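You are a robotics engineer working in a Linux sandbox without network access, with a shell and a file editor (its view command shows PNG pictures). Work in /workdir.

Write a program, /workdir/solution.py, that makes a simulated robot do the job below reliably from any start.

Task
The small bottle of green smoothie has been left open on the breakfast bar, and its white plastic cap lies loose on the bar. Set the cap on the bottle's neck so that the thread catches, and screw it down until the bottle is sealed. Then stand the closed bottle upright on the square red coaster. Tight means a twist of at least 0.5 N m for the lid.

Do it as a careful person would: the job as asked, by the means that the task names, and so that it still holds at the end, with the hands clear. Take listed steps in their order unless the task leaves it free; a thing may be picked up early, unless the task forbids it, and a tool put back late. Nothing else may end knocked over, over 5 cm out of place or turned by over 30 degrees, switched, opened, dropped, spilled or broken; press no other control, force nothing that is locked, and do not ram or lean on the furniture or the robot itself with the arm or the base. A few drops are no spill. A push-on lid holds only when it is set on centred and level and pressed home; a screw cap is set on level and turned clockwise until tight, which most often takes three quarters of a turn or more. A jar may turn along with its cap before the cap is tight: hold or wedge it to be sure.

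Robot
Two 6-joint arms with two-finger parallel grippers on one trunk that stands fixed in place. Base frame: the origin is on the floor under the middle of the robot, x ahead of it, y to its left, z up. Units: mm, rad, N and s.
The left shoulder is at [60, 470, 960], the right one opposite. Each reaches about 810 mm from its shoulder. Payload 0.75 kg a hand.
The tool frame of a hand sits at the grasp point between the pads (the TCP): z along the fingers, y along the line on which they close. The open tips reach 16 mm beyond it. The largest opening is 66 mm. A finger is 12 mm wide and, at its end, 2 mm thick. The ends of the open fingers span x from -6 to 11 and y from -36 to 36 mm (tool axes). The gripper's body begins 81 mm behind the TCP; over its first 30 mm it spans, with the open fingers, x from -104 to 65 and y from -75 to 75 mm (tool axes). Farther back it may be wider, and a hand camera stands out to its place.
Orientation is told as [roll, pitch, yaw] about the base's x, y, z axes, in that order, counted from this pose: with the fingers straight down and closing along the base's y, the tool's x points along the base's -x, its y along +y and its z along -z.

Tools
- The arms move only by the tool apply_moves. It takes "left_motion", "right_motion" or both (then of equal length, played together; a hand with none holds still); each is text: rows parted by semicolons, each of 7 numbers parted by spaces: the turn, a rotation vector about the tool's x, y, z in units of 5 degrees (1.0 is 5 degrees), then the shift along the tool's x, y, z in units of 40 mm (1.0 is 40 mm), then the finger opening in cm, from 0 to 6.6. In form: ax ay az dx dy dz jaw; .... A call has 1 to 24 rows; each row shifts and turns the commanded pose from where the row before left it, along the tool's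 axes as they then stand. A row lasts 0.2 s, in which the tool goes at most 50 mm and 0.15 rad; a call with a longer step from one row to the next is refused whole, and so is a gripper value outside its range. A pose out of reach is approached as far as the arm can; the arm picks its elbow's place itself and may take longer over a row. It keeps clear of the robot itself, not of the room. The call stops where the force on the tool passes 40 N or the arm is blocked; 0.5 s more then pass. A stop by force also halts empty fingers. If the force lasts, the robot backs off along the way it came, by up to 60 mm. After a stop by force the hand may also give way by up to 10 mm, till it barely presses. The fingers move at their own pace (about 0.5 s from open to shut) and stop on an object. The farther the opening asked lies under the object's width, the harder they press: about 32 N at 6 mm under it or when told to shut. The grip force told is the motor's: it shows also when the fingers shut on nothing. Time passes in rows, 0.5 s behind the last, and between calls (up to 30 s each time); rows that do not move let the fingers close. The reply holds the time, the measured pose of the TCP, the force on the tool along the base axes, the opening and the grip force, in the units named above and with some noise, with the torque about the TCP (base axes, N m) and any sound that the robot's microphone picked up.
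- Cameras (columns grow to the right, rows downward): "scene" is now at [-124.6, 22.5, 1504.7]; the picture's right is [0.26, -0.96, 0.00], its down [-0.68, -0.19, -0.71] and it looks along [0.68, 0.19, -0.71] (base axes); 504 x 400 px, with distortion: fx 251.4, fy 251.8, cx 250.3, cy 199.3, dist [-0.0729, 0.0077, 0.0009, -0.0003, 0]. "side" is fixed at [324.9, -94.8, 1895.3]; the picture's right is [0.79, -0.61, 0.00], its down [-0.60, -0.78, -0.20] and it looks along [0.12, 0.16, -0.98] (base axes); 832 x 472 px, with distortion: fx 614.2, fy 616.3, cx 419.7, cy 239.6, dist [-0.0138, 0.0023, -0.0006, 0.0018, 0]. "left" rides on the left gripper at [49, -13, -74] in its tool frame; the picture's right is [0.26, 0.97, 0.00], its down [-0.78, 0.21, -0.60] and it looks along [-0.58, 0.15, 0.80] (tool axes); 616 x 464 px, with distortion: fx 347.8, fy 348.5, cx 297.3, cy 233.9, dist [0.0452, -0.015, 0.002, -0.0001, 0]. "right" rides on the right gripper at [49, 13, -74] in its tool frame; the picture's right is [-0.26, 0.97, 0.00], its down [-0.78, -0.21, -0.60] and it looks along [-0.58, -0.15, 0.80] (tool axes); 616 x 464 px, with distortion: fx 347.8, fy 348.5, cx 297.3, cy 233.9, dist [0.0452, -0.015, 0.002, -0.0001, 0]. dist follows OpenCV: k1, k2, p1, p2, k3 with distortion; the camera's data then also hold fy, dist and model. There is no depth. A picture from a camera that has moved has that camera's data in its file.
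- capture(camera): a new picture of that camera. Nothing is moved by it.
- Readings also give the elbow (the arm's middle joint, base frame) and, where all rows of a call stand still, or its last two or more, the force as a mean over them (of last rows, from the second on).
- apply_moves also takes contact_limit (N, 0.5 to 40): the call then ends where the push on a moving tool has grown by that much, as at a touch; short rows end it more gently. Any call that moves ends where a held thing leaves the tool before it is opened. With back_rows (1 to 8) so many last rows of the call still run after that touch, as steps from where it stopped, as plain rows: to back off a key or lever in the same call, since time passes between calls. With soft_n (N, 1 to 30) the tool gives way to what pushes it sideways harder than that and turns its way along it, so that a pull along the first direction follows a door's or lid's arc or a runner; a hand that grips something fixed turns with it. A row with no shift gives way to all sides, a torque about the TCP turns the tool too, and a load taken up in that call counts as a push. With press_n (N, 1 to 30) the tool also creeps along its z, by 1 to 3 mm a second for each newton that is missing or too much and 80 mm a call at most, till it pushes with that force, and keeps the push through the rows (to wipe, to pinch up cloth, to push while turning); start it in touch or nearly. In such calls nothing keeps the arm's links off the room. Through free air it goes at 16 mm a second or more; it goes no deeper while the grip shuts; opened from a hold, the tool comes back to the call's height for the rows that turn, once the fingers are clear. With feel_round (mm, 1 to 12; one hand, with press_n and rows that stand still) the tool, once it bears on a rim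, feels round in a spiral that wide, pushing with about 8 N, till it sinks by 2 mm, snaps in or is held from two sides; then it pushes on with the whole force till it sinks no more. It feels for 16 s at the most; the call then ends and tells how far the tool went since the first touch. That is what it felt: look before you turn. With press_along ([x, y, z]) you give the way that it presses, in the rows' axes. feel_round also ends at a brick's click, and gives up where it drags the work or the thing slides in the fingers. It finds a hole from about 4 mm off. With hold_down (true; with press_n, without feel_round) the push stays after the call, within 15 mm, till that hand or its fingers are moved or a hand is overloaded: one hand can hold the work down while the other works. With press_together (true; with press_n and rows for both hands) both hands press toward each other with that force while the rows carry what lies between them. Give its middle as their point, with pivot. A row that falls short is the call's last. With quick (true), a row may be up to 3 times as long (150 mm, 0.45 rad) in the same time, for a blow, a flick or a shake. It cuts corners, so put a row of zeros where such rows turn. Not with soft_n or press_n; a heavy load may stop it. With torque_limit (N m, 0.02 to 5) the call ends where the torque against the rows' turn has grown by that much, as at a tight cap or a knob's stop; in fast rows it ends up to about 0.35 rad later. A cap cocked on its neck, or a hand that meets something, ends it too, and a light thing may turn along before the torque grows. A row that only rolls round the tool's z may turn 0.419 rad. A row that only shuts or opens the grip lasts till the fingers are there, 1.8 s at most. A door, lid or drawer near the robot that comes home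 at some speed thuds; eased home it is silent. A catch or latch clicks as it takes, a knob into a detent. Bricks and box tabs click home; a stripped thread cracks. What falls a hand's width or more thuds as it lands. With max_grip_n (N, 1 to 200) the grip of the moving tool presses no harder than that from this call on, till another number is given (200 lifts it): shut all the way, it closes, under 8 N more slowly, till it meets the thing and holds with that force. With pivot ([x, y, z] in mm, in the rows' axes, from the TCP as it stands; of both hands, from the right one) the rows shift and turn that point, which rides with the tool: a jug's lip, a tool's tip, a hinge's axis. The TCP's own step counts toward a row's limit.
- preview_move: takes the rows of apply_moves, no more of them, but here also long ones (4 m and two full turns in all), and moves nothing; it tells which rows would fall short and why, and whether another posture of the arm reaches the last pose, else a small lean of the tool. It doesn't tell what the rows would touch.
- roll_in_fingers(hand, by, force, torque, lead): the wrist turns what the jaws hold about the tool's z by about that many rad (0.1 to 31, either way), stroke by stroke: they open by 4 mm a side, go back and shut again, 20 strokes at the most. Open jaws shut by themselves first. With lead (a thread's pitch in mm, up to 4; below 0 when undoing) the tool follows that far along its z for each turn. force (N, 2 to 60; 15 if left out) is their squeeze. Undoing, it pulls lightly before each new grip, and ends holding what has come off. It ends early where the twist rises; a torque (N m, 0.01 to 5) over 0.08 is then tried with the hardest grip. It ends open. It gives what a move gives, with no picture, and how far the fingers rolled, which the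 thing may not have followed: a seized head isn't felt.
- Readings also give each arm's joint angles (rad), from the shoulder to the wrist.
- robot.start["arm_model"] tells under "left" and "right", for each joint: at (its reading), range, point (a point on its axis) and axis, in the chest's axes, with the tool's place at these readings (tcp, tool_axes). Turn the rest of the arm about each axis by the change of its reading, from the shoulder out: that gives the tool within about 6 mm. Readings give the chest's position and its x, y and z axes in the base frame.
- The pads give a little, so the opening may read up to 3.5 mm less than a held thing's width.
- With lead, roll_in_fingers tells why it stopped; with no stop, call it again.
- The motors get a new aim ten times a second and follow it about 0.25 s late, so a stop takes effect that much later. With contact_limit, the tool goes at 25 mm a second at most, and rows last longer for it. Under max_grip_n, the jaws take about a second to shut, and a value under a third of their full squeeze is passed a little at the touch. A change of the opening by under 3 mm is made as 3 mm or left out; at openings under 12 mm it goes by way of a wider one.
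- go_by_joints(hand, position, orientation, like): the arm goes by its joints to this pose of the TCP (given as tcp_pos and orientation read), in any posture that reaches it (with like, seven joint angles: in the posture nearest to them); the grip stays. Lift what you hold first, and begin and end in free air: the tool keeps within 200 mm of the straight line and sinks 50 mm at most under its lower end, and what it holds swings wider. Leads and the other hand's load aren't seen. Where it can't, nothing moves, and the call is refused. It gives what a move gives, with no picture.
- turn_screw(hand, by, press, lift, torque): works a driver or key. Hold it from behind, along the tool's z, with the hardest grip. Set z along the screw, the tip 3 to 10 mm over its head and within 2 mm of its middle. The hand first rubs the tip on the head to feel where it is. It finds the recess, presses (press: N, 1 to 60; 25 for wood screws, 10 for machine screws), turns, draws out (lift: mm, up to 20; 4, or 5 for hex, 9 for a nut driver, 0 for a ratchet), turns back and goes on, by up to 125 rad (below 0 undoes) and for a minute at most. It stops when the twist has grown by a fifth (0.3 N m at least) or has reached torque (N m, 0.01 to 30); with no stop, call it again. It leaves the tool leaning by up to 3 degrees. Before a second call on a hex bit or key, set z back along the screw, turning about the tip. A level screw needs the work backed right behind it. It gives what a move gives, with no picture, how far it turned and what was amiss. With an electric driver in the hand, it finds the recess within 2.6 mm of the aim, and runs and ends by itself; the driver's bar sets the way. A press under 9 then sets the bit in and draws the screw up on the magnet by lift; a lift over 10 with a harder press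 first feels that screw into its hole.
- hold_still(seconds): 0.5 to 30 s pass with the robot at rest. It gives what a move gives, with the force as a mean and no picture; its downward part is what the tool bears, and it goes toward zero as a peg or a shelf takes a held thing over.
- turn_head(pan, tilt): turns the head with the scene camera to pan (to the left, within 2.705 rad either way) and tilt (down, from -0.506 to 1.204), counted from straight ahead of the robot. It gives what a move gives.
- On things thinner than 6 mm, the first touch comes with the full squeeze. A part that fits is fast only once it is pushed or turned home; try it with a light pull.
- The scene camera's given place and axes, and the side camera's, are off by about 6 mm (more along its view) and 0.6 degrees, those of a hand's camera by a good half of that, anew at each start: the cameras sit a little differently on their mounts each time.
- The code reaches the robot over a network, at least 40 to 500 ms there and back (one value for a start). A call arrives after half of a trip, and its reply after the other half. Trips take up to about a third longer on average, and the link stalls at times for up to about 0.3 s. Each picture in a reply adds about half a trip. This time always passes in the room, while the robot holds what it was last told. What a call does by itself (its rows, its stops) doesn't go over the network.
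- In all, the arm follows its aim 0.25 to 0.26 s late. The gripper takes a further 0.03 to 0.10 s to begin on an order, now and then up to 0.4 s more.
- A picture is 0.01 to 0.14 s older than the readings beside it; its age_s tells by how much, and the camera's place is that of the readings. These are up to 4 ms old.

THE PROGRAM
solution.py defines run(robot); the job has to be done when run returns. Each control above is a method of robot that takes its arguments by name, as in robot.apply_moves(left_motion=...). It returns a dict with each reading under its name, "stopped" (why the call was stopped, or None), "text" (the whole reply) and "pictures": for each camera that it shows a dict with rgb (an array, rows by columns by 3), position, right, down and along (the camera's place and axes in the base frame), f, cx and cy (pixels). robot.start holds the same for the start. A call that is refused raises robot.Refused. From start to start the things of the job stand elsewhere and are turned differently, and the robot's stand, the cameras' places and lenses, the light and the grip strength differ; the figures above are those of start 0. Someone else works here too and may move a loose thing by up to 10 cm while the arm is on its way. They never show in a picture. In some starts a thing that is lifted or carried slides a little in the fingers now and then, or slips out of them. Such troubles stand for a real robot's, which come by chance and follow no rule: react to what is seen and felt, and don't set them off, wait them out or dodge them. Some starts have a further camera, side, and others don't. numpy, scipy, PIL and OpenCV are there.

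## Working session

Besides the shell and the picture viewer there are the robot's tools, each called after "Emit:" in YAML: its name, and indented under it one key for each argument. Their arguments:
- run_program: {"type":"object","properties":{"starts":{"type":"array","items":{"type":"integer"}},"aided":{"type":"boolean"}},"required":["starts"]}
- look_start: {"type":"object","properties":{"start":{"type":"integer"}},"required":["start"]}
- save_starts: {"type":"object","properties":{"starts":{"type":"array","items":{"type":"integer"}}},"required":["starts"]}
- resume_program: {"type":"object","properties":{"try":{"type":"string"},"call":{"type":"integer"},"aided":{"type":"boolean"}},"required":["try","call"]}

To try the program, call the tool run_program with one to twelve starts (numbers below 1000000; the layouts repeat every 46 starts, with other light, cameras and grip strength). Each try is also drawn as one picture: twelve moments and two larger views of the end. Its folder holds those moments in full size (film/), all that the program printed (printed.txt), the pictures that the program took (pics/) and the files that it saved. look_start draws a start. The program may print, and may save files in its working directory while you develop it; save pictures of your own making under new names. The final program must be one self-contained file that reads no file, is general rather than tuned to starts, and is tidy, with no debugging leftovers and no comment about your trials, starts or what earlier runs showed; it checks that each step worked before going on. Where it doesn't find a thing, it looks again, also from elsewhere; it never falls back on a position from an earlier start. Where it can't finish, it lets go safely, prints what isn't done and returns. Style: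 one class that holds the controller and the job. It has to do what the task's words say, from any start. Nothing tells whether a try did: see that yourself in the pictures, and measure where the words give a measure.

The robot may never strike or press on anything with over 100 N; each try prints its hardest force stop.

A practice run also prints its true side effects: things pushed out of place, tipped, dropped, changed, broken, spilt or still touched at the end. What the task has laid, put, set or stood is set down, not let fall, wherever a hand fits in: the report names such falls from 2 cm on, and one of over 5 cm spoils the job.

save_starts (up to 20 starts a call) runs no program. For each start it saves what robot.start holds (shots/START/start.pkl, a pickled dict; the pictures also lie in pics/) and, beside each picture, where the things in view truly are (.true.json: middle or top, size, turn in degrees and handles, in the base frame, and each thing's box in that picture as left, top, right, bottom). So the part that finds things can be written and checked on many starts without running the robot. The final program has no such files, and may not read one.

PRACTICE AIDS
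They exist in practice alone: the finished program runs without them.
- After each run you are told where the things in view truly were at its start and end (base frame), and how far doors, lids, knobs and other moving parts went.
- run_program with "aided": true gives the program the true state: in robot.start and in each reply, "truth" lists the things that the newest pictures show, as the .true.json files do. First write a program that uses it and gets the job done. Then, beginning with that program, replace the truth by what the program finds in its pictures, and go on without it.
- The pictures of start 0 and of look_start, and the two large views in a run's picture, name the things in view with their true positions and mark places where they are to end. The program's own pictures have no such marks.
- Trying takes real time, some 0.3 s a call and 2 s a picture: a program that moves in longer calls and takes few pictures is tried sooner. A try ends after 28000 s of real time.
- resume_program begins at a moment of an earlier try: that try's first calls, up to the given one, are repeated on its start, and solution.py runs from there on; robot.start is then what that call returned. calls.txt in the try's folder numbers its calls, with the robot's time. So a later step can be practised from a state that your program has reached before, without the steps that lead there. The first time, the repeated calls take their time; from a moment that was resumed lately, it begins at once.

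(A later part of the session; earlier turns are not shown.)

```bash
cd /workdir && ls && wc -l src/* && cat src/00_head.py src/10_arm.py
```

```text
__pycache__
ana.py
base.py
build.sh
d01_map.png
dev.py
dv.sh
e1.py
e2.py
e3.py
e4.py
ed.py
ev.sh
exp.py
exp2.py
fake.py
fit.py
fr.py
inj.py
lib.py
mk.py
mkinj.py
mont.py
pics
prof.py
rl.py
runs
shots
sm.py
solution.py
src
start0
t1.py
t10.py
t11.py
t12.py
t13.py
t14.py
t15.py
t16.py
t17.py
t18.py
t19.py
t2.py
t20.py
t21.py
t22.py
t23.py
t24.py
t25.py
t26.py
t27.py
t28.py
t29.py
t3.py
t30.py
t31.py
t32.py
t33.py
t34.py
t35.py
t36.py
t37.py
t38.py
t39.py
t4.py
t40.py
t41.py
t42.py
t43.py
t44.py
t45.py
t46.py
t47.py
t48.py
t5.py
t6.py
t7.py
t8.py
t9.py
tab.py
tab2.py
tmp
tr.py
  203 src/00_head.py
  182 src/10_arm.py
  151 src/20_calib.py
  188 src/30_see.py
  269 src/40_plan.py
  409 src/50_job.py
 1402 total
"""Screws the cap onto the smoothie bottle and stands the bottle on the coaster.

The hands calibrate themselves on the pattern of the bar's top. The bottle is brought to a
spot that both hands reach well and the cap is set on. One hand then holds the bottle from
the side while the other turns the cap tight from above.

Lengths are in mm and angles in rad. A frame is a pair of a place and axes; most functions
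take many frames at once, too. The fingers point along the heading, lean is 0 with the
fingers straight down, and roll turns the hand about them.
"""
from collections import namedtuple
from types import SimpleNamespace

import cv2
import numpy as np
from scipy import ndimage
from scipy.optimize import least_squares
from scipy.sparse.csgraph import dijkstra
from scipy.spatial.distance import cdist
from scipy.spatial.transform import Rotation

HANDS = ("left", "right")
OTHER = {"left": "right", "right": "left"}
UP = np.array([0.0, 0.0, 1.0])
FINGERS_DOWN = np.diag([-1.0, 1.0, -1.0])
OPEN = 6.6
CAMERA_PLACE = np.array([49.0, 0.0, -74.0])

# How far each joint trails its command, how far it hangs below it, and by how much that may vary.
FRICTION = np.radians([0.13, 0.95, 0.42, 0.05, 0.17, 0.15])
SAG = np.radians([0.0, -0.9, -0.1, 0.0, 0.0, 0.0])
SAG_RANGE = 0.025

# Balls that cover a finger and the rest of a hand, as (x, y, z, radius) in the tool's axes.
FINGER_BALLS = np.array([(2, 2, 8, 9), (2, 5, -8, 12), (0, 8, -28, 16), (0, 16, -60, 25)], float)
HAND_BALLS = np.array([(0, -48, -96, 30), (0, 0, -96, 32), (0, 48, -96, 30), (44, 0, -86, 22),
                       (-48, 0, -104, 22), (-84, 0, -100, 26), (0, 0, -140, 36), (0, 0, -180, 36)], float)
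ARM_RADIUS = 32.0

# Sizes of the things; the seat is the height of the cap's rim when it sits loose on the neck.
CAP_HEIGHT, CAP_RADIUS = 15.0, 20.5
BOTTLE_HEIGHT, BOTTLE_RADIUS = 148.0, 28.0
COASTER_HEIGHT, COASTER_SIDE = 6.0, 90.0
CAP_SEAT = 139.5
ON_COASTER, OFF_COASTER = 12.0, 90.0
BOTTLE_SHAPE = [(0.0, 31.0), (90.0, 31.0), (156.0, 23.0)]
BAR_HEIGHT, SLAB = 915.0, 30.0
BAR_MIDDLE = np.array([480.0, 0.0])
BULK = {"cap": (CAP_RADIUS, CAP_HEIGHT), "bottle": (BOTTLE_RADIUS, CAP_SEAT + CAP_HEIGHT)}

# How the bottle is held from the side, and where the fingers pinch the cap (tool axes).
SIDE_LEAN, SIDE_HEIGHT, LIFT = np.radians(78), 68.0, 18.0
PINCH = np.array([1.0, 0.0, 10.0])
LOAD_BALLS = {None: np.zeros((0, 4)), "cap": np.array([[*PINCH, 22.0]]),
              "bottle": np.array([(-rise * np.sin(SIDE_LEAN), 0, -rise * np.cos(SIDE_LEAN), BOTTLE_RADIUS)
                                  for rise in (-75, -30, 15, 60)])}
HEADINGS = np.radians(np.arange(-180, 180, 7.5))
STROKE = np.radians(90)
STRIDE = 2.2
MOST_LEAN = np.radians(26)
TIGHT, TIGHT_ENOUGH = 0.76, 0.65
WRIST_GIVE = 0.05
ROUNDS = 12

# The map of the bar: its cells and the height up to which things may stand on it.
CELL = 2.5
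GRID = np.stack(np.meshgrid(np.arange(100, 1100, CELL), np.arange(-750, 650, CELL), indexing="ij"), -1)
TALLEST = 300.0
VOXEL = 10.0
RIM_POINTS = 120
LOWEST_SIGHT = 0.25


def turn(vectors):
    vectors = np.asarray(vectors, float)
    return Rotation.from_rotvec(vectors.reshape(-1, 3)).as_matrix().reshape(*vectors.shape, 3)


def turn_of(matrices):
    return Rotation.from_matrix(matrices.reshape(-1, 3, 3)).as_rotvec().reshape(matrices.shape[:-1])


def length(vectors):
    return np.linalg.norm(vectors, axis=-1)


def unit(vectors):
    return vectors / np.maximum(length(vectors), 1e-9)[..., None]


def dot(a, b):
    return np.sum(a * b, axis=-1)


def least(values, axis=0):
    """Nearly the minimum, but the other small values still count."""
    return -3 * np.logaddexp.reduce(np.asarray(values) / -3, axis=axis)


def at(spots, heights):
    """Points above spots of the floor plan."""
    spots = np.asarray(spots, float)
    return np.stack(np.broadcast_arrays(spots[..., 0], spots[..., 1], heights), -1)


def axes_of(heading, lean, roll=0.0):
    angles = np.stack(np.broadcast_arrays(heading, -lean, -roll), -1)
    matrices = Rotation.from_euler("ZYZ", angles.reshape(-1, 3)).as_matrix()
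    return matrices.reshape(*angles.shape, 3) @ FINGERS_DOWN


def between(start, end, shares):
    """Frames on the straight way from one frame to another."""
    spin = turn_of(np.swapaxes(start[1], -1, -2) @ end[1])
    shares = np.asarray(shares)[:, None]
    return (start[0][..., None, :] + (end[0] - start[0])[..., None, :] * shares,
            start[1][..., None, :, :] @ turn(spin[..., None, :] * shares))


def steps(start, end, shift=25.0, spin=0.1):
    """The frames after `start` up to `end`, in steps of no more than this shift and spin."""
    count = int(max(length(end[0] - start[0]) / shift, length(turn_of(start[1].T @ end[1])) / spin)) + 1
    return list(zip(*between(start, end, np.arange(1, count + 1) / count)))


def on_map(cells, spots):
    """The values of a map at these spots."""
    index = np.clip(np.round((spots[..., :2] - GRID[0, 0]) / CELL).astype(int), 0, np.array(cells.shape) - 1)
    return cells[index[..., 0], index[..., 1]]


def disc(radius):
    return cv2.getStructuringElement(cv2.MORPH_ELLIPSE, (2 * round(radius / CELL) + 1,) * 2)


def project(view, points):
    """The pixels at which a view shows these points."""
    local = (np.asarray(points, float) - view.place) @ view.axes
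    depth = np.maximum(local[..., 2], 1e-3)
    x, y = local[..., 0] / depth, local[..., 1] / depth
    r2 = np.minimum(x * x + y * y, 2.5)
    k1, k2, p1, p2, k3 = view.dist
    gain = 1 + r2 * (k1 + r2 * (k2 + r2 * k3))
    u = x * gain + 2 * p1 * x * y + p2 * (r2 + 2 * x * x)
    v = y * gain + p1 * (r2 + 2 * y * y) + 2 * p2 * x * y
    return np.stack([u * view.lens[0, 0] + view.lens[0, 2], v * view.lens[1, 1] + view.lens[1, 2]], -1)


def rays(view, pixels):
    """The directions of these pixels in the camera's own axes."""
    flat = cv2.undistortPoints(np.asarray(pixels, float).reshape(-1, 1, 2), view.lens, view.dist)
    return np.c_[flat.reshape(-1, 2), np.ones(len(flat))]


def sample(image, pixels):
    pixels = np.clip(pixels, -9, 9999).astype(np.float32)
    return cv2.remap(np.asarray(image, np.float32), pixels[..., 0], pixels[..., 1], cv2.INTER_LINEAR)


def silhouette(view, points):
    """The pixels that a convex body covers."""
    mask = np.zeros(view.rgb.shape[:2], np.uint8)
    points = points[(points - view.place) @ view.axes[:, 2] > 5]
    if len(points):
        pixels = np.clip(np.round(project(view, points)), -3000, 3000)
        cv2.fillConvexPoly(mask, cv2.convexHull(pixels.astype(np.int32)), 1)
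    return mask > 0


def solid(shape, foot=0.0, axis=UP):
    """Points on a solid of revolution, given by pairs of height and radius, that stands on `foot`."""
    side = unit(np.cross([0.0, 1.0, 0.0], axis))
    angles = np.linspace(0, 2 * np.pi, 72, endpoint=False)[:, None]
    circle = np.cos(angles) * side + np.sin(angles) * np.cross(axis, side)
    return np.concatenate([foot + height * axis + radius * circle for height, radius in shape])


def square(height, half, corner):
    """Points on the rim of a level square with round corners."""
    angles = (np.arange(32) + 0.5) * np.pi / 16
    ways = np.c_[np.cos(angles), np.sin(angles)]
    return at((half - corner) * np.sign(ways) + corner * ways, height)


# What shows of each thing: parts with a colour and an outline, of which some share has to lie within
# some mm of a rim at which the colour drops. Seen from above, the colour fills a band between two radii
# (evenly, by a weight) and is gone at a third, with at least some contrast.
Part = namedtuple("Part", "colour outline share within radii evenness contrast drop", defaults=[0.08])
CAP_SHAPE = [(CAP_HEIGHT, 19.3), (13.7, 20.2), (0.0, 20.2)]
CAP = Part("white", solid(CAP_SHAPE), 0.45, 0.9, (0, 15, 24), 3.0, 0.4, 0.25)
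CAP_UNDER_HAND = [CAP._replace(outline=solid(shape), share=0.36, within=0.8, drop=0.08)
                  for shape in (CAP_SHAPE[:1], CAP_SHAPE)]
CAP_IN_HAND = [CAP._replace(outline=solid(shape), within=0.5, drop=0.08)
               for shape in ([(0, 18.9)], [(0, 18.9), (-1.3, 19.75), (-15.3, 19.75)])]
CAP_ON_NECK = Part("white", solid([(CAP_SEAT + CAP_HEIGHT - 1, 19.5)]), 0.5, 0.9, (0, 15, 23), 3.0, 0.15)
JUICE = Part("lime", solid([(82.5, 27.6), (92, 26.6), (102, 23.5), (110, 20.4), (117, 17.5)]),
             0.6, 2.2, (0, 20, 34), 0.0, 0.3)
RING = Part("white", solid([(130.5, 20.0), (134.5, 20.0)]), 0.5, 0.9, (17, 21, 25), 0.3, 0.07)
COASTER = Part("red", np.concatenate([square(height, COASTER_SIDE / 2, 10.0) for height in (3.0, COASTER_HEIGHT)]),
               0.45, 2.0, (30, 42, 64), 0.5, 0.5)
LOOKS = {"cap": [CAP], "open bottle": [JUICE, RING], "capped bottle": [JUICE, CAP_ON_NECK], "coaster": [COASTER]}


class CapJob:
    def __init__(self, robot):
        self.robot = robot
        self.state = robot.start
        self.random = np.random.default_rng(0)
        self.shoulder, self.links = {}, {}
        for hand in HANDS:
            model = robot.start["arm_model"][hand]
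            points = np.array([model["point"][1], model["point"][3], model["point"][5], model["tcp"]])
            self.shoulder[hand] = points[0] + robot.start["chest position"]
            self.links[hand] = length(np.diff(points, axis=0))
        self.command = {hand: self.reading(hand) for hand in HANDS}
        self.jaw = {hand: OPEN for hand in HANDS}
        self.sag = {hand: SAG.copy() for hand in HANDS}
        self.sense = {hand: np.zeros(6) for hand in HANDS}
        self.flaws = {hand: np.zeros(15) for hand in HANDS}
        self.bar = BAR_HEIGHT
        self.views, self.pairs = [], []
        self.scene_shift = np.zeros(3)
        self.spots = {}
        self.load = {hand: None for hand in HANDS}
        self.exits = {hand: None for hand in HANDS}
        self.holder, self.hold_height = None, SIDE_HEIGHT
        self.held_cap = None
        self.lifted = self.capped = self.sealed = False
        self.scene = self.clearance = self.bare = None

    # ---------------------------------------------------------------- the arms' geometry

    def reading(self, hand):
        angles = self.state[hand + "_orientation"]
        return (np.array(self.state[hand + "_tcp_pos"], float),
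                Rotation.from_euler("xyz", angles).as_matrix() @ FINGERS_DOWN)

    def posture(self, hand, place, axes):
        """The elbow-up posture that reaches a frame. Slack is what the arm lacks of being straight."""
        upper, fore, palm = self.links[hand]
        shoulder = self.shoulder[hand]
        fingers = axes[..., 2]
        wrist = place - palm * fingers
        span = length(wrist - shoulder)[..., None]
        along = unit(wrist - shoulder)
        hinge = unit(np.cross(UP, along))
        foot = np.minimum((span ** 2 + upper ** 2 - fore ** 2) / (2 * span), upper - 0.1)
        elbow = shoulder + foot * along + np.sqrt(upper ** 2 - foot ** 2) * np.cross(along, hinge)
        forearm = unit(wrist - elbow)
        knuckle = unit(np.cross(forearm, fingers))
        return SimpleNamespace(
            elbow=elbow, wrist=wrist, hinge=hinge, forearm=forearm, knuckle=knuckle,
            slack=upper + fore - span[..., 0],
            twist=np.arctan2(dot(np.cross(hinge, knuckle), forearm), dot(hinge, knuckle)),
            bend=np.arccos(np.clip(dot(forearm, fingers), -1, 1)),
            roll=np.arctan2(dot(np.cross(knuckle, axes[..., 1]), fingers), dot(knuckle, axes[..., 1])))

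    def bearing(self, hand, spots):
        """The heading from a shoulder to these spots."""
        way = np.asarray(spots)[..., :2] - self.shoulder[hand][:2]
        return np.arctan2(way[..., 1], way[..., 0])

    def joint_lines(self, hand, place, axes):
        """Each joint's axis and a point on it, from the shoulder out."""
        arm = self.posture(hand, place, axes)
        shoulder = self.shoulder[hand]
        return (np.array([UP, arm.hinge, arm.hinge, arm.forearm, arm.knuckle, axes[:, 2]]),
                np.array([shoulder, shoulder, arm.elbow, arm.wrist, arm.wrist, arm.wrist]))

    def joint_step(self, hand, start, end):
        """The joints' turns that take the tool from a frame to another near it."""
        ways, points = self.joint_lines(hand, *start)
        jacobian = np.c_[np.cross(ways, start[0] - points), ways].T
        return np.linalg.solve(jacobian, np.r_[end[0] - start[0], turn_of(end[1] @ start[1].T)])

    @staticmethod
    def displacement(turns, lines):
        """The spin and shift that the hand gets from these turns of the joints."""
        spin, shift = np.eye(3), np.zeros(3)
        for step, point in zip(turn(lines[0] * turns[:, None]), lines[1]):
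            shift += spin @ (point - step @ point)
            spin = spin @ step
        return spin, shift

    def distortion(self, flaws, lines):
        """The spin and shift that take a hand from where it is read to where it is."""
        spin, shift = self.displacement(flaws[:6], lines)
        return spin, shift + flaws[6:9]

    def tool(self, hand):
        """The true frame of a hand's tool."""
        place, axes = self.reading(hand)
        spin, shift = self.distortion(self.flaws[hand], self.joint_lines(hand, place, axes))
        return spin @ place + shift, spin @ axes

    def as_read(self, hand, place, axes):
        """What the readings tell when the tool truly has this frame."""
        read = place, axes
        for _ in range(6):
            spin, shift = self.distortion(self.flaws[hand], self.joint_lines(hand, *read))
            read = spin.T @ (place - shift), spin.T @ axes
        return read

    # ---------------------------------------------------------------- moving

    def play(self, hand, frames, still=2, **options):
        """Commands a series of frames as they are. A stop is a setback."""
        rows = []
        place, axes = self.command[hand]
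        for frame in frames:
            for next_place, next_axes in steps((place, axes), frame, 45.0, 0.14):
                rows.append([*turn_of(axes.T @ next_axes) / np.radians(5), *axes.T @ (next_place - place) / 40])
                place, axes = next_place, next_axes
        rows += [[0.0] * 6] * still
        for first in range(0, len(rows), 24):
            text = ";".join(" ".join(f"{value:.5f}" for value in [*row, self.jaw[hand]])
                            for row in rows[first:first + 24])
            self.state = self.robot.apply_moves(**{hand + "_motion": text}, **options)
            if self.state["stopped"]:
                self.command[hand] = self.reading(hand)
                raise RuntimeError(f"the {hand} hand was stopped: {self.state['stopped']}")
        self.command[hand] = place, axes

    def move(self, hand, frames, shift=25.0, yielding=False):
        """Takes the tool through true frames, with each joint's command led past its friction.

        What the tool then lacks is made up for in later moves; with `yielding`, its height isn't.
        """
        way = [self.tool(hand)]
        for frame in frames:
            way += steps(way[-1], frame, shift, shift / 250)
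        before, led = self.reading(hand), []
        for frame in way[1:]:
            goal = self.as_read(hand, *frame)
            step = self.joint_step(hand, before, goal)
            self.sense[hand] = np.where(np.abs(step) > 0.001, np.sign(step), self.sense[hand])
            spin, offset = self.displacement(self.sag[hand] + FRICTION * self.sense[hand],
                                             self.joint_lines(hand, *goal))
            led.append((spin @ goal[0] + offset, spin @ goal[1]))
            before = goal
        self.play(hand, led)
        if yielding:
            before = at(before[0], self.reading(hand)[0][2]), before[1]
        lag = self.sag[hand] + 0.7 * self.joint_step(hand, self.reading(hand), before)
        self.sag[hand] = np.clip(lag, SAG - SAG_RANGE, SAG + SAG_RANGE)
        # More than that isn't sag: an arm that can't follow its command moves the command itself.
        spin, offset = self.displacement(self.sag[hand] - lag, self.joint_lines(hand, *before))
        self.command[hand] = spin @ self.command[hand][0] + offset, spin @ self.command[hand][1]
        self.overflow(hand, self.sag[hand] - lag)  # DEBUG
        if length(self.reading(hand)[0] - before[0]) > 35:
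            raise RuntimeError(f"the {hand} hand fell short")

    def settle(self, hand, frame, within=1.5, tries=6):
        """Brings the tool to a frame within so many mm. Tells whether it got there."""
        for _ in range(tries):
            self.move(hand, [frame], 10.0)
            place, axes = self.tool(hand)
            if length(frame[0] - place) < within and length(turn_of(frame[1] @ axes.T)) < 0.008 * within:
                return True
        return False

    def creep(self, hand, frame, stride=12.0, within=1.5):
        """Goes straight to a frame, in strides that each correct the one before."""
        for stop in steps(self.tool(hand), frame, stride, 0.15)[:-1]:
            self.move(hand, [stop], 10.0)
        return self.settle(hand, frame, within)

    def descend(self, hand, frame):
        """Lowers a load till it rests, which should be at a frame. Returns its rise over that."""
        place, axes = frame
        for rise in np.arange(self.tool(hand)[0][2] - place[2] - STRIDE, -16, -STRIDE):
            self.move(hand, [(place + rise * UP, axes)], 10.0, yielding=True)
            self.say("down %.1f" % rise, self.tool(hand)[0] - place - rise * UP, self.state[hand + "_contact_force"], self.seen())  # DEBUG
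            if self.tool(hand)[0][2] - place[2] - rise > (6.0 if rise > -1 else 4.0):
                break
        rise = self.tool(hand)[0][2] - place[2]
        self.move(hand, [self.tool(hand)], yielding=True)
        return rise

    def grip(self, hand, opening, **options):
        """Sets the fingers and tells how wide they then are."""
        self.jaw[hand] = opening
        self.play(hand, [], still=4, **options)
        return self.state[hand + "_opening"]
```

```bash
cd /workdir && cat src/50_job.py
```

```text
    # ---------------------------------------------------------------- looking round

    def make_way(self):
        """Draws the hands back from the bar and aside, and turns the head to the bar."""
        for hand in HANDS:
            place, axes = self.tool(hand)
            rest = self.rest(hand)
            self.move(hand, [(np.r_[rest[0][0], place[1:]], axes), rest], 30.0)
        self.state = self.robot.turn_head(pan=0.0, tilt=0.75)

    def park(self, hand):
        if length(self.tool(hand)[0] - self.rest(hand)[0]) > 40:
            self.travel(hand, self.rest(hand))

    def missing(self):
        """The things that should be in sight and aren't found yet."""
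        names = ["bottle", "coaster"] + ["cap"] * (not self.capped and "cap" not in self.load.values())
        return [name for name in names if name not in self.spots]

    def survey(self):
        """Finds the things anew, with the head and, if need be, with the hands."""
        for hand in HANDS:
            self.park(hand)
        self.scene = self.look("scene")
        former, self.spots = self.spots, {}
        self.note_missing(self.scene)
        self.map_bar()
        if not self.views:
            self.calibrate()
            self.survey()
        elif self.missing():
            self.search(former)

    def note_missing(self, view):
        """Notes what is missing, and then the bottle anew, as it may stand on the coaster."""
        for name in ("bottle", "coaster", "cap"):
            if name in self.missing():
                self.note(view, name)
        if "bottle" in self.spots:
            self.note(view, "bottle")

    def search(self, former):
        """Looks for what is missing with the hands: at its former spot, behind the bottle and all over the bar."""
        targets = [former[name] for name in self.missing() if name in former]
        if "bottle" in self.spots:
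            targets.append(self.spots["bottle"] + 110 * unit(self.spots["bottle"] - self.scene.place[:2]))
        targets += list(BAR_MIDDLE + [(0, 0), (-60, 170), (-60, -170), (140, 90), (140, -90), (-140, 0)])
        for target in targets:
            for hand in self.nearest_first(target):
                self.travel(hand, self.vantage(hand, at(target, self.bar + 20)))
                self.note_missing(self.look(hand))
                self.park(hand)
                if not self.missing():
                    self.map_bar()
                    return
        raise RuntimeError(f"the {self.missing()[0]} isn't found")

    def calibrate(self):
        """Lets each hand look at the bar in several postures, and moves the head's view into their frame."""
        middle = np.mean([*self.spots.values(), BAR_MIDDLE], axis=0)
        for hand in HANDS:
            side = np.sign(self.shoulder[hand][1])
            near = (middle + 3 * np.array([330, 130 * side])) / 4
            for target, *wishes in ((near, 0.0, 0, 0), (middle, 0.1, 0, 0), (middle, 0.2, 0, 0.6),
                                    (middle, 0.2, 0, -0.6), (middle, 0.7, 0.5 * side, 0)):
                self.travel(hand, self.vantage(hand, at(target, self.bar), None, *wishes))
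                self.look(hand)
            self.park(hand)
        shifts = [spot - self.spots[name] for view in self.views for name in self.spots.keys() & LOOKS.keys()
                  for spot in [self.find(view, name, self.bar, self.spots[name])]
                  if spot is not None and length(spot - self.spots[name]) < 35]
        if shifts:
            self.scene_shift += at(np.median(shifts, axis=0), 0.0)

    def locate(self, hand, name):
        """Finds a thing closely with a hand's camera. It is a setback if it has been moved."""
        known = self.spots[name]
        target = at(known, self.foot(name) + (120 if name == "bottle" else 20))
        if self.holder is None:
            self.park(OTHER[hand])
        for swing in (0.0, 0.5, -0.5):
            self.travel(hand, self.vantage(hand, target, name, swing=swing))
            if self.note(self.look(hand), name):
                if length(self.spots[name] - known) > 35:
                    raise RuntimeError(f"the {name} has been moved")
                return
        raise RuntimeError(f"the {name} isn't seen at its place")

    # ---------------------------------------------------------------- handling the bottle

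    def take_bottle(self, hand, heading):
        """Closes a hand on the standing bottle from the side."""
        self.locate(hand, "bottle")
        spot, foot = self.spots["bottle"], self.foot("bottle")
        self.travel(hand, self.side_frame(spot, foot, heading, 80))
        self.exits[hand] = self.side_frame(spot, foot, heading, 80)
        for back in (80, 50):
            self.creep(hand, self.side_frame(spot, foot, heading, back))
            view = self.look(hand, learn=False)
            seen, quality = self.fit_standing(view, [JUICE], foot, spot, 10.0)
            self.say("side", seen - self.spots["bottle"], quality)  # DEBUG
            if quality < 1 or length(seen - spot) > 20:
                raise RuntimeError("the bottle isn't in front of the fingers")
            # From the side, only the direction to the bottle is seen well.
            spot = view.place[:2] + unit(seen - view.place[:2]) * length(spot - view.place[:2])
        self.creep(hand, self.side_frame(spot, foot, heading))
        self.load[hand], self.holder = "bottle", hand
        self.grip(hand, 0.0, max_grip_n=200)
        self.hold_height = self.tool(hand)[0][2] - foot
        self.check_grip(hand)

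    def holds(self, hand):
        """Whether a hand's opening is that of its load."""
        return -6 < self.state[hand + "_opening"] - 2 * BULK[self.load[hand]][0] < 2

    def check_grip(self, hand):
        if not self.holds(hand):
            raise RuntimeError(f"the {self.load[hand]} isn't between the fingers")

    def release_bottle(self):
        """Sets the bottle down, lets go of it and draws the hand back."""
        hand = self.holder
        place, axes = self.tool(hand)
        self.spots["bottle"] = place[:2]
        heading = np.arctan2(axes[1, 2], axes[0, 2])

        def over_spot(foot):
            return self.side_frame(self.spots["bottle"], foot + self.hold_height - SIDE_HEIGHT, heading)

        if self.lifted:
            if ON_COASTER < self.off_coaster() < OFF_COASTER:
                self.move(hand, [over_spot(self.bar + LIFT)], 10.0)
                self.spots["bottle"] = self.level_spot(hand)
                self.say("level spot", self.spots["bottle"], place, self.spots["coaster"])  # DEBUG
                self.creep(hand, over_spot(self.bar + LIFT), 20.0, 3.0)
            self.descend(hand, over_spot(self.foot("bottle")))
        self.lifted = False
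        self.exits[hand] = self.side_frame(self.spots["bottle"], self.tool(hand)[0][2] - SIDE_HEIGHT, heading, 80)
        self.release(hand)

    def release(self, hand):
        """Opens a hand and draws it back."""
        self.grip(hand, OPEN)
        self.load[hand] = None
        self.holder = None if self.holder == hand else self.holder
        self.withdraw(hand)

    def withdraw(self, hand):
        """Takes a hand back out the way it came."""
        if self.exits[hand] is not None:
            self.creep(hand, self.exits[hand], 15.0, 5.0)
            self.exits[hand] = None

    def check_slide(self, hand, label, hold_height):
        """Notes how far the bottle has slid down since its label was seen. A long slide is a setback."""
        self.check_grip(hand)
        likeness = cv2.matchTemplate(self.label(hand), label[48:-8, 10:-10], cv2.TM_CCOEFF_NORMED).max(axis=1)
        slide = (48 - np.argmax(likeness)) / 2
        self.say("slide", slide, float(likeness.max()), self.seen())  # DEBUG
        if likeness.max() > 0.45:
            self.hold_height = hold_height + slide
        if likeness.max() < 0.45 or slide > 8:
            raise RuntimeError("the bottle slides in the fingers")

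    def carry_bottle(self, spot, plan):
        """Carries the bottle over a spot, low over the bar and with a look at it after each stride."""
        self.say("carry", spot, plan)  # DEBUG
        hand = plan.hand
        self.take_bottle(hand, plan.take)
        label, hold_height = self.label(hand), self.hold_height

        def stride_to(place, axes):
            self.move(hand, [(at(place[:2], self.bar + self.hold_height + LIFT), axes)], 10.0)
            self.check_slide(hand, label, hold_height)

        self.lifted = True
        for _ in range(2):
            stride_to(*self.tool(hand))
        goal = self.side_frame(spot, self.bar + LIFT + self.hold_height - SIDE_HEIGHT, plan.put)
        for corner in self.way(hand, goal):
            for stop in steps(self.tool(hand), corner, 20.0, 0.15):
                stride_to(*stop)
        stride_to(*goal)
        self.spots["bottle"] = spot

    # ---------------------------------------------------------------- handling the cap

    def come_over_cap(self, hand, spot, foot, heading, lean, rise):
        """Brings the open fingers to the cap's sides from above, with a last look on the way. Returns its spot."""
        self.exits[hand] = self.cap_frame(spot, foot + rise, heading, lean)
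        self.settle(hand, self.exits[hand], 3.0)
        view = self.masked(self.look(hand), False)
        ahead = unit(spot - view.place[:2])
        seen, quality = max((self.fit_standing(view, CAP_UNDER_HAND, foot, spot + step * ahead, 6.0)
                             for step in (0, -5, 5)), key=lambda fit: fit[1])
        self.say("over cap", seen - spot, float(quality))  # DEBUG
        if quality < 1 or length(seen - spot) > 15:
            raise RuntimeError("the cap isn't under the fingers")
        self.creep(hand, self.cap_frame(seen, foot, heading, lean), within=1.2)
        return seen

    def take_cap(self, hand, heading, lean):
        """Lifts the cap off the bar and notes how it lies in the fingers."""
        self.locate(hand, "cap")
        self.travel(hand, self.cap_frame(self.spots["cap"], self.bar + 40, heading, lean))
        top = at(self.come_over_cap(hand, self.spots["cap"], self.bar, heading, lean, 40), self.bar + CAP_HEIGHT)
        self.grip(hand, 0.0, max_grip_n=15)
        self.grip(hand, 0.0, max_grip_n=200)
        place, axes = self.tool(hand)
        self.load[hand] = "cap"
        self.held_cap = SimpleNamespace(top=(top - place) @ axes * [1, 0, 1], axis=UP @ axes, lean=lean)
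        self.check_grip(hand)
        del self.spots["cap"]
        self.withdraw(hand)
        self.check_grip(hand)

    def cap_holding(self, spot, foot, heading):
        """The frame that holds the cap level, with its rim at a height over a spot."""
        axes = axes_of(heading, self.held_cap.lean)
        axes = turn(np.cross(axes @ self.held_cap.axis, UP)) @ axes
        return at(spot, foot + CAP_HEIGHT) - axes @ self.held_cap.top, axes

    def lay_cap_down(self, hand):
        """Lays the held cap on a free spot of the bar, where it can be taken with a nearly upright hand."""
        spots = self.free_spots("cap")
        headings = self.bearing(hand, spots)
        frames = self.cap_holding(spots, self.bar, headings), self.cap_frame(spots, self.bar, headings, 0.3)
        rooms = least([*(self.room(hand, frame, "cap") for frame in frames), on_map(self.bare, spots) - 40, 0 * headings + 15])
        best = np.argmax(rooms - 0.03 * length(spots - self.tool(hand)[0][:2]))
        self.say("lay cap", spots[best], rooms[best])  # DEBUG
        self.travel(hand, self.cap_holding(spots[best], self.bar + 40, headings[best]))
        self.exits[hand] = self.tool(hand)
        self.creep(hand, self.cap_holding(spots[best], self.bar + 12, headings[best]), within=3.0)
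        self.descend(hand, self.cap_holding(spots[best], self.bar, headings[best]))
        self.spots["cap"] = spots[best]
        self.release(hand)

    def aim_at_neck(self, hand):
        """Looks at the held cap and at the neck under it, and notes where both are."""
        self.check_grip(hand)
        view = self.look(hand)
        place, axes = self.tool(hand)
        top, axis, share = self.fit_cap(view, place + axes @ self.held_cap.top, axes @ self.held_cap.axis, axes[:, 1])
        self.say("tilt", np.degrees(np.cross(axes @ self.held_cap.axis, axis) @ axes[:, 1]), share)  # DEBUG
        self.say("in hand", self.held_cap.top, (top - place) @ axes, share)  # DEBUG
        if share < 0.45:
            raise RuntimeError("the cap doesn't lie well in the fingers")
        self.held_cap.top, self.held_cap.axis = (top - place) @ axes, axis @ axes
        view.hidden |= silhouette(view, solid([(1, CAP_RADIUS + 1), (-CAP_HEIGHT - 1, CAP_RADIUS + 1)], top, axis))
        spot, share = self.fit_neck(view, self.spots["bottle"])
        self.say("neck", spot - self.spots["bottle"], self.shares, "off", top - CAP_HEIGHT / 2 * axis - at(spot, self.bar + 147), self.seen())  # DEBUG
        if share < 0.5:
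            raise RuntimeError("the neck isn't under the cap")
        self.spots["bottle"] = spot

    def set_cap(self):
        """Sets the cap on the bottle's neck, level and centred. Where it meets the lip, it aims anew."""
        plan = self.best_plan(self.cap_plan, self.spots["bottle"])
        self.say("cap", plan)  # DEBUG
        hand, seat = plan.hand, self.foot("bottle") + CAP_SEAT
        lip = BOTTLE_HEIGHT - CAP_SEAT

        def over_neck(rise, aside=0.0):
            return self.cap_holding(self.spots["bottle"] + aside, seat + rise, plan.put)

        self.locate(hand, "bottle")
        self.take_cap(hand, plan.take, plan.lean)
        self.travel(hand, over_neck(40))
        self.exits[hand] = over_neck(40)
        for attempt in range(14):
            for rise in (32, 22)[attempt > 0:]:
                self.settle(hand, over_neck(rise))
                self.aim_at_neck(hand)
            aside = 0.8 * np.sqrt(max(attempt - 3, 0)) * np.array([np.cos(2.4 * attempt), np.sin(2.4 * attempt)])
            self.settle(hand, over_neck(19, aside), 1.0)
            if self.descend(hand, over_neck(0, aside)) < lip / 2:
                break
            self.move(hand, [over_neck(lip + 6, aside)], 10.0, yielding=True)
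        else:
            raise RuntimeError("the cap doesn't go onto the neck")
        self.check_grip(hand)
        self.release(hand)
        self.capped = True
        self.locate(hand, "bottle")
        if not self.capped:
            raise RuntimeError("the cap doesn't sit on the neck")

    def twist(self, hand):
        """One clockwise stroke on the cap, eased off at its end. Returns the highest torque that it met."""
        self.grip(hand, 0.0, max_grip_n=200)
        turned, torque, highest = 0.0, 0.0, 0.0
        while turned < STROKE and torque < TIGHT:
            step = 0.15 if torque < 0.2 else 0.06
            place, axes = self.command[hand]
            self.play(hand, [(place, axes @ turn(step * UP))])
            turned += step
            torque = self.state[hand + "_moment"][2]
            highest = max(highest, torque)
            self.say("twist %.0f" % np.degrees(turned), torque, self.state[hand + "_opening"], self.state[hand + "_contact_force"])  # DEBUG
        place, axes = self.command[hand]
        self.play(hand, [(place, axes @ turn(-WRIST_GIVE * torque * UP))])
        self.say("eased", self.state[hand + "_moment"][2])  # DEBUG
        return highest

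    def tighten(self):
        """One hand holds the bottle while the other screws the cap down."""
        plan = self.best_plan(self.turn_plan, self.spots["bottle"])
        self.say("turn", plan)  # DEBUG
        hand = plan.hand
        self.take_bottle(OTHER[hand], plan.hold)
        spot, foot = self.spots["bottle"], self.foot("bottle") + CAP_SEAT - 1
        self.travel(hand, self.cap_frame(spot, foot + 24, plan.start, 0.0))
        for stroke in range(9):
            spot = self.come_over_cap(hand, spot, foot, plan.start, 0.0, 0 if stroke else 24)
            self.exits[hand] = self.cap_frame(spot, foot + 24, plan.start, 0.0)
            self.sealed = self.twist(hand) > TIGHT_ENOUGH
            self.grip(hand, OPEN)
            if self.sealed:
                break
        self.exits[hand] = self.tool(hand)[0] + 24 * UP, self.tool(hand)[1]
        self.withdraw(hand)
        self.release_bottle()
        if not self.sealed:
            raise RuntimeError("the cap doesn't get tight")

    # ---------------------------------------------------------------- the job

    def serve(self):
        """Stands the bottle on the coaster, once the free hand has seen that this still lies under it."""
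        self.locate(self.best_plan(self.carry_plan, self.spots["coaster"]).hand, "coaster")
        plan = self.best_plan(self.carry_plan, self.spots["coaster"])
        self.carry_bottle(self.spots["coaster"], plan)
        self.locate(OTHER[plan.hand], "coaster")
        self.park(OTHER[plan.hand])
        self.release_bottle()
        self.survey()

    def served(self):
        """Whether the job is done. Where the head leaves a doubt, a hand looks closely."""
        if self.sealed and ON_COASTER < self.off_coaster() < COASTER_SIDE / 2:
            hand = self.nearest_first(self.spots["coaster"])[0]
            for name in ("bottle", "coaster"):
                self.locate(hand, name)
            self.park(hand)
        return self.sealed and self.off_coaster() <= ON_COASTER

    def step(self):
        """Does the next part of the job."""
        for hand in HANDS:
            if self.load[hand] == "cap":
                self.lay_cap_down(hand)
        if self.sealed:
            self.serve()
            return
        if not self.capped and self.best_plan(self.cap_plan, None).lean > MOST_LEAN:
            plan = self.best_plan(self.cap_plan, None)
            self.say("fetch", plan)  # DEBUG
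            self.take_cap(plan.hand, plan.take, plan.lean)
            return
        spot = self.work_spot()
        if spot is not None:
            self.carry_bottle(spot, self.best_plan(self.carry_plan, spot))
            self.release_bottle()
        elif self.capped:
            self.tighten()
        else:
            self.set_cap()

    def let_go(self):
        """Draws the hands back from the things. Only a cap that is carried safely stays in its hand."""
        for hand in sorted(HANDS, key=lambda hand: hand == self.holder):
            if hand == self.holder:
                self.release_bottle()
            elif self.load[hand] == "cap" and self.holds(hand):
                self.withdraw(hand)
            elif self.exits[hand] is not None or self.jaw[hand] < OPEN:
                self.release(hand)

    def work(self):
        """Does the job part by part. After a setback it lets go, finds the things anew and goes on."""
        for _ in range(ROUNDS):
            try:
                if self.scene is None:
                    self.make_way()
                self.let_go()
                self.survey()
                for _ in range(8):
                    if self.served():
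                        print("The bottle is sealed and stands on the coaster.")
                        return
                    self.step()
            except (RuntimeError, self.robot.Refused) as setback:
                print(f"Setback: {setback}.")
                self.say("SETBACK", setback)  # DEBUG
        self.give_up()

    def give_up(self):
        """Sets down what is held, takes the hands away and tells what isn't done."""
        parts = ["the cap isn't on the neck"] * (not self.capped) + ["the cap isn't tight"] * (not self.sealed)
        print("Not done:", ", ".join([*parts, "the closed bottle doesn't stand on the coaster"]) + ".")
        try:
            self.let_go()
            for hand in HANDS:
                if self.load[hand] == "cap":
                    self.lay_cap_down(hand)
                self.park(hand)
        except (RuntimeError, self.robot.Refused) as setback:
            print(f"The hands aren't clear: {setback}.")
```

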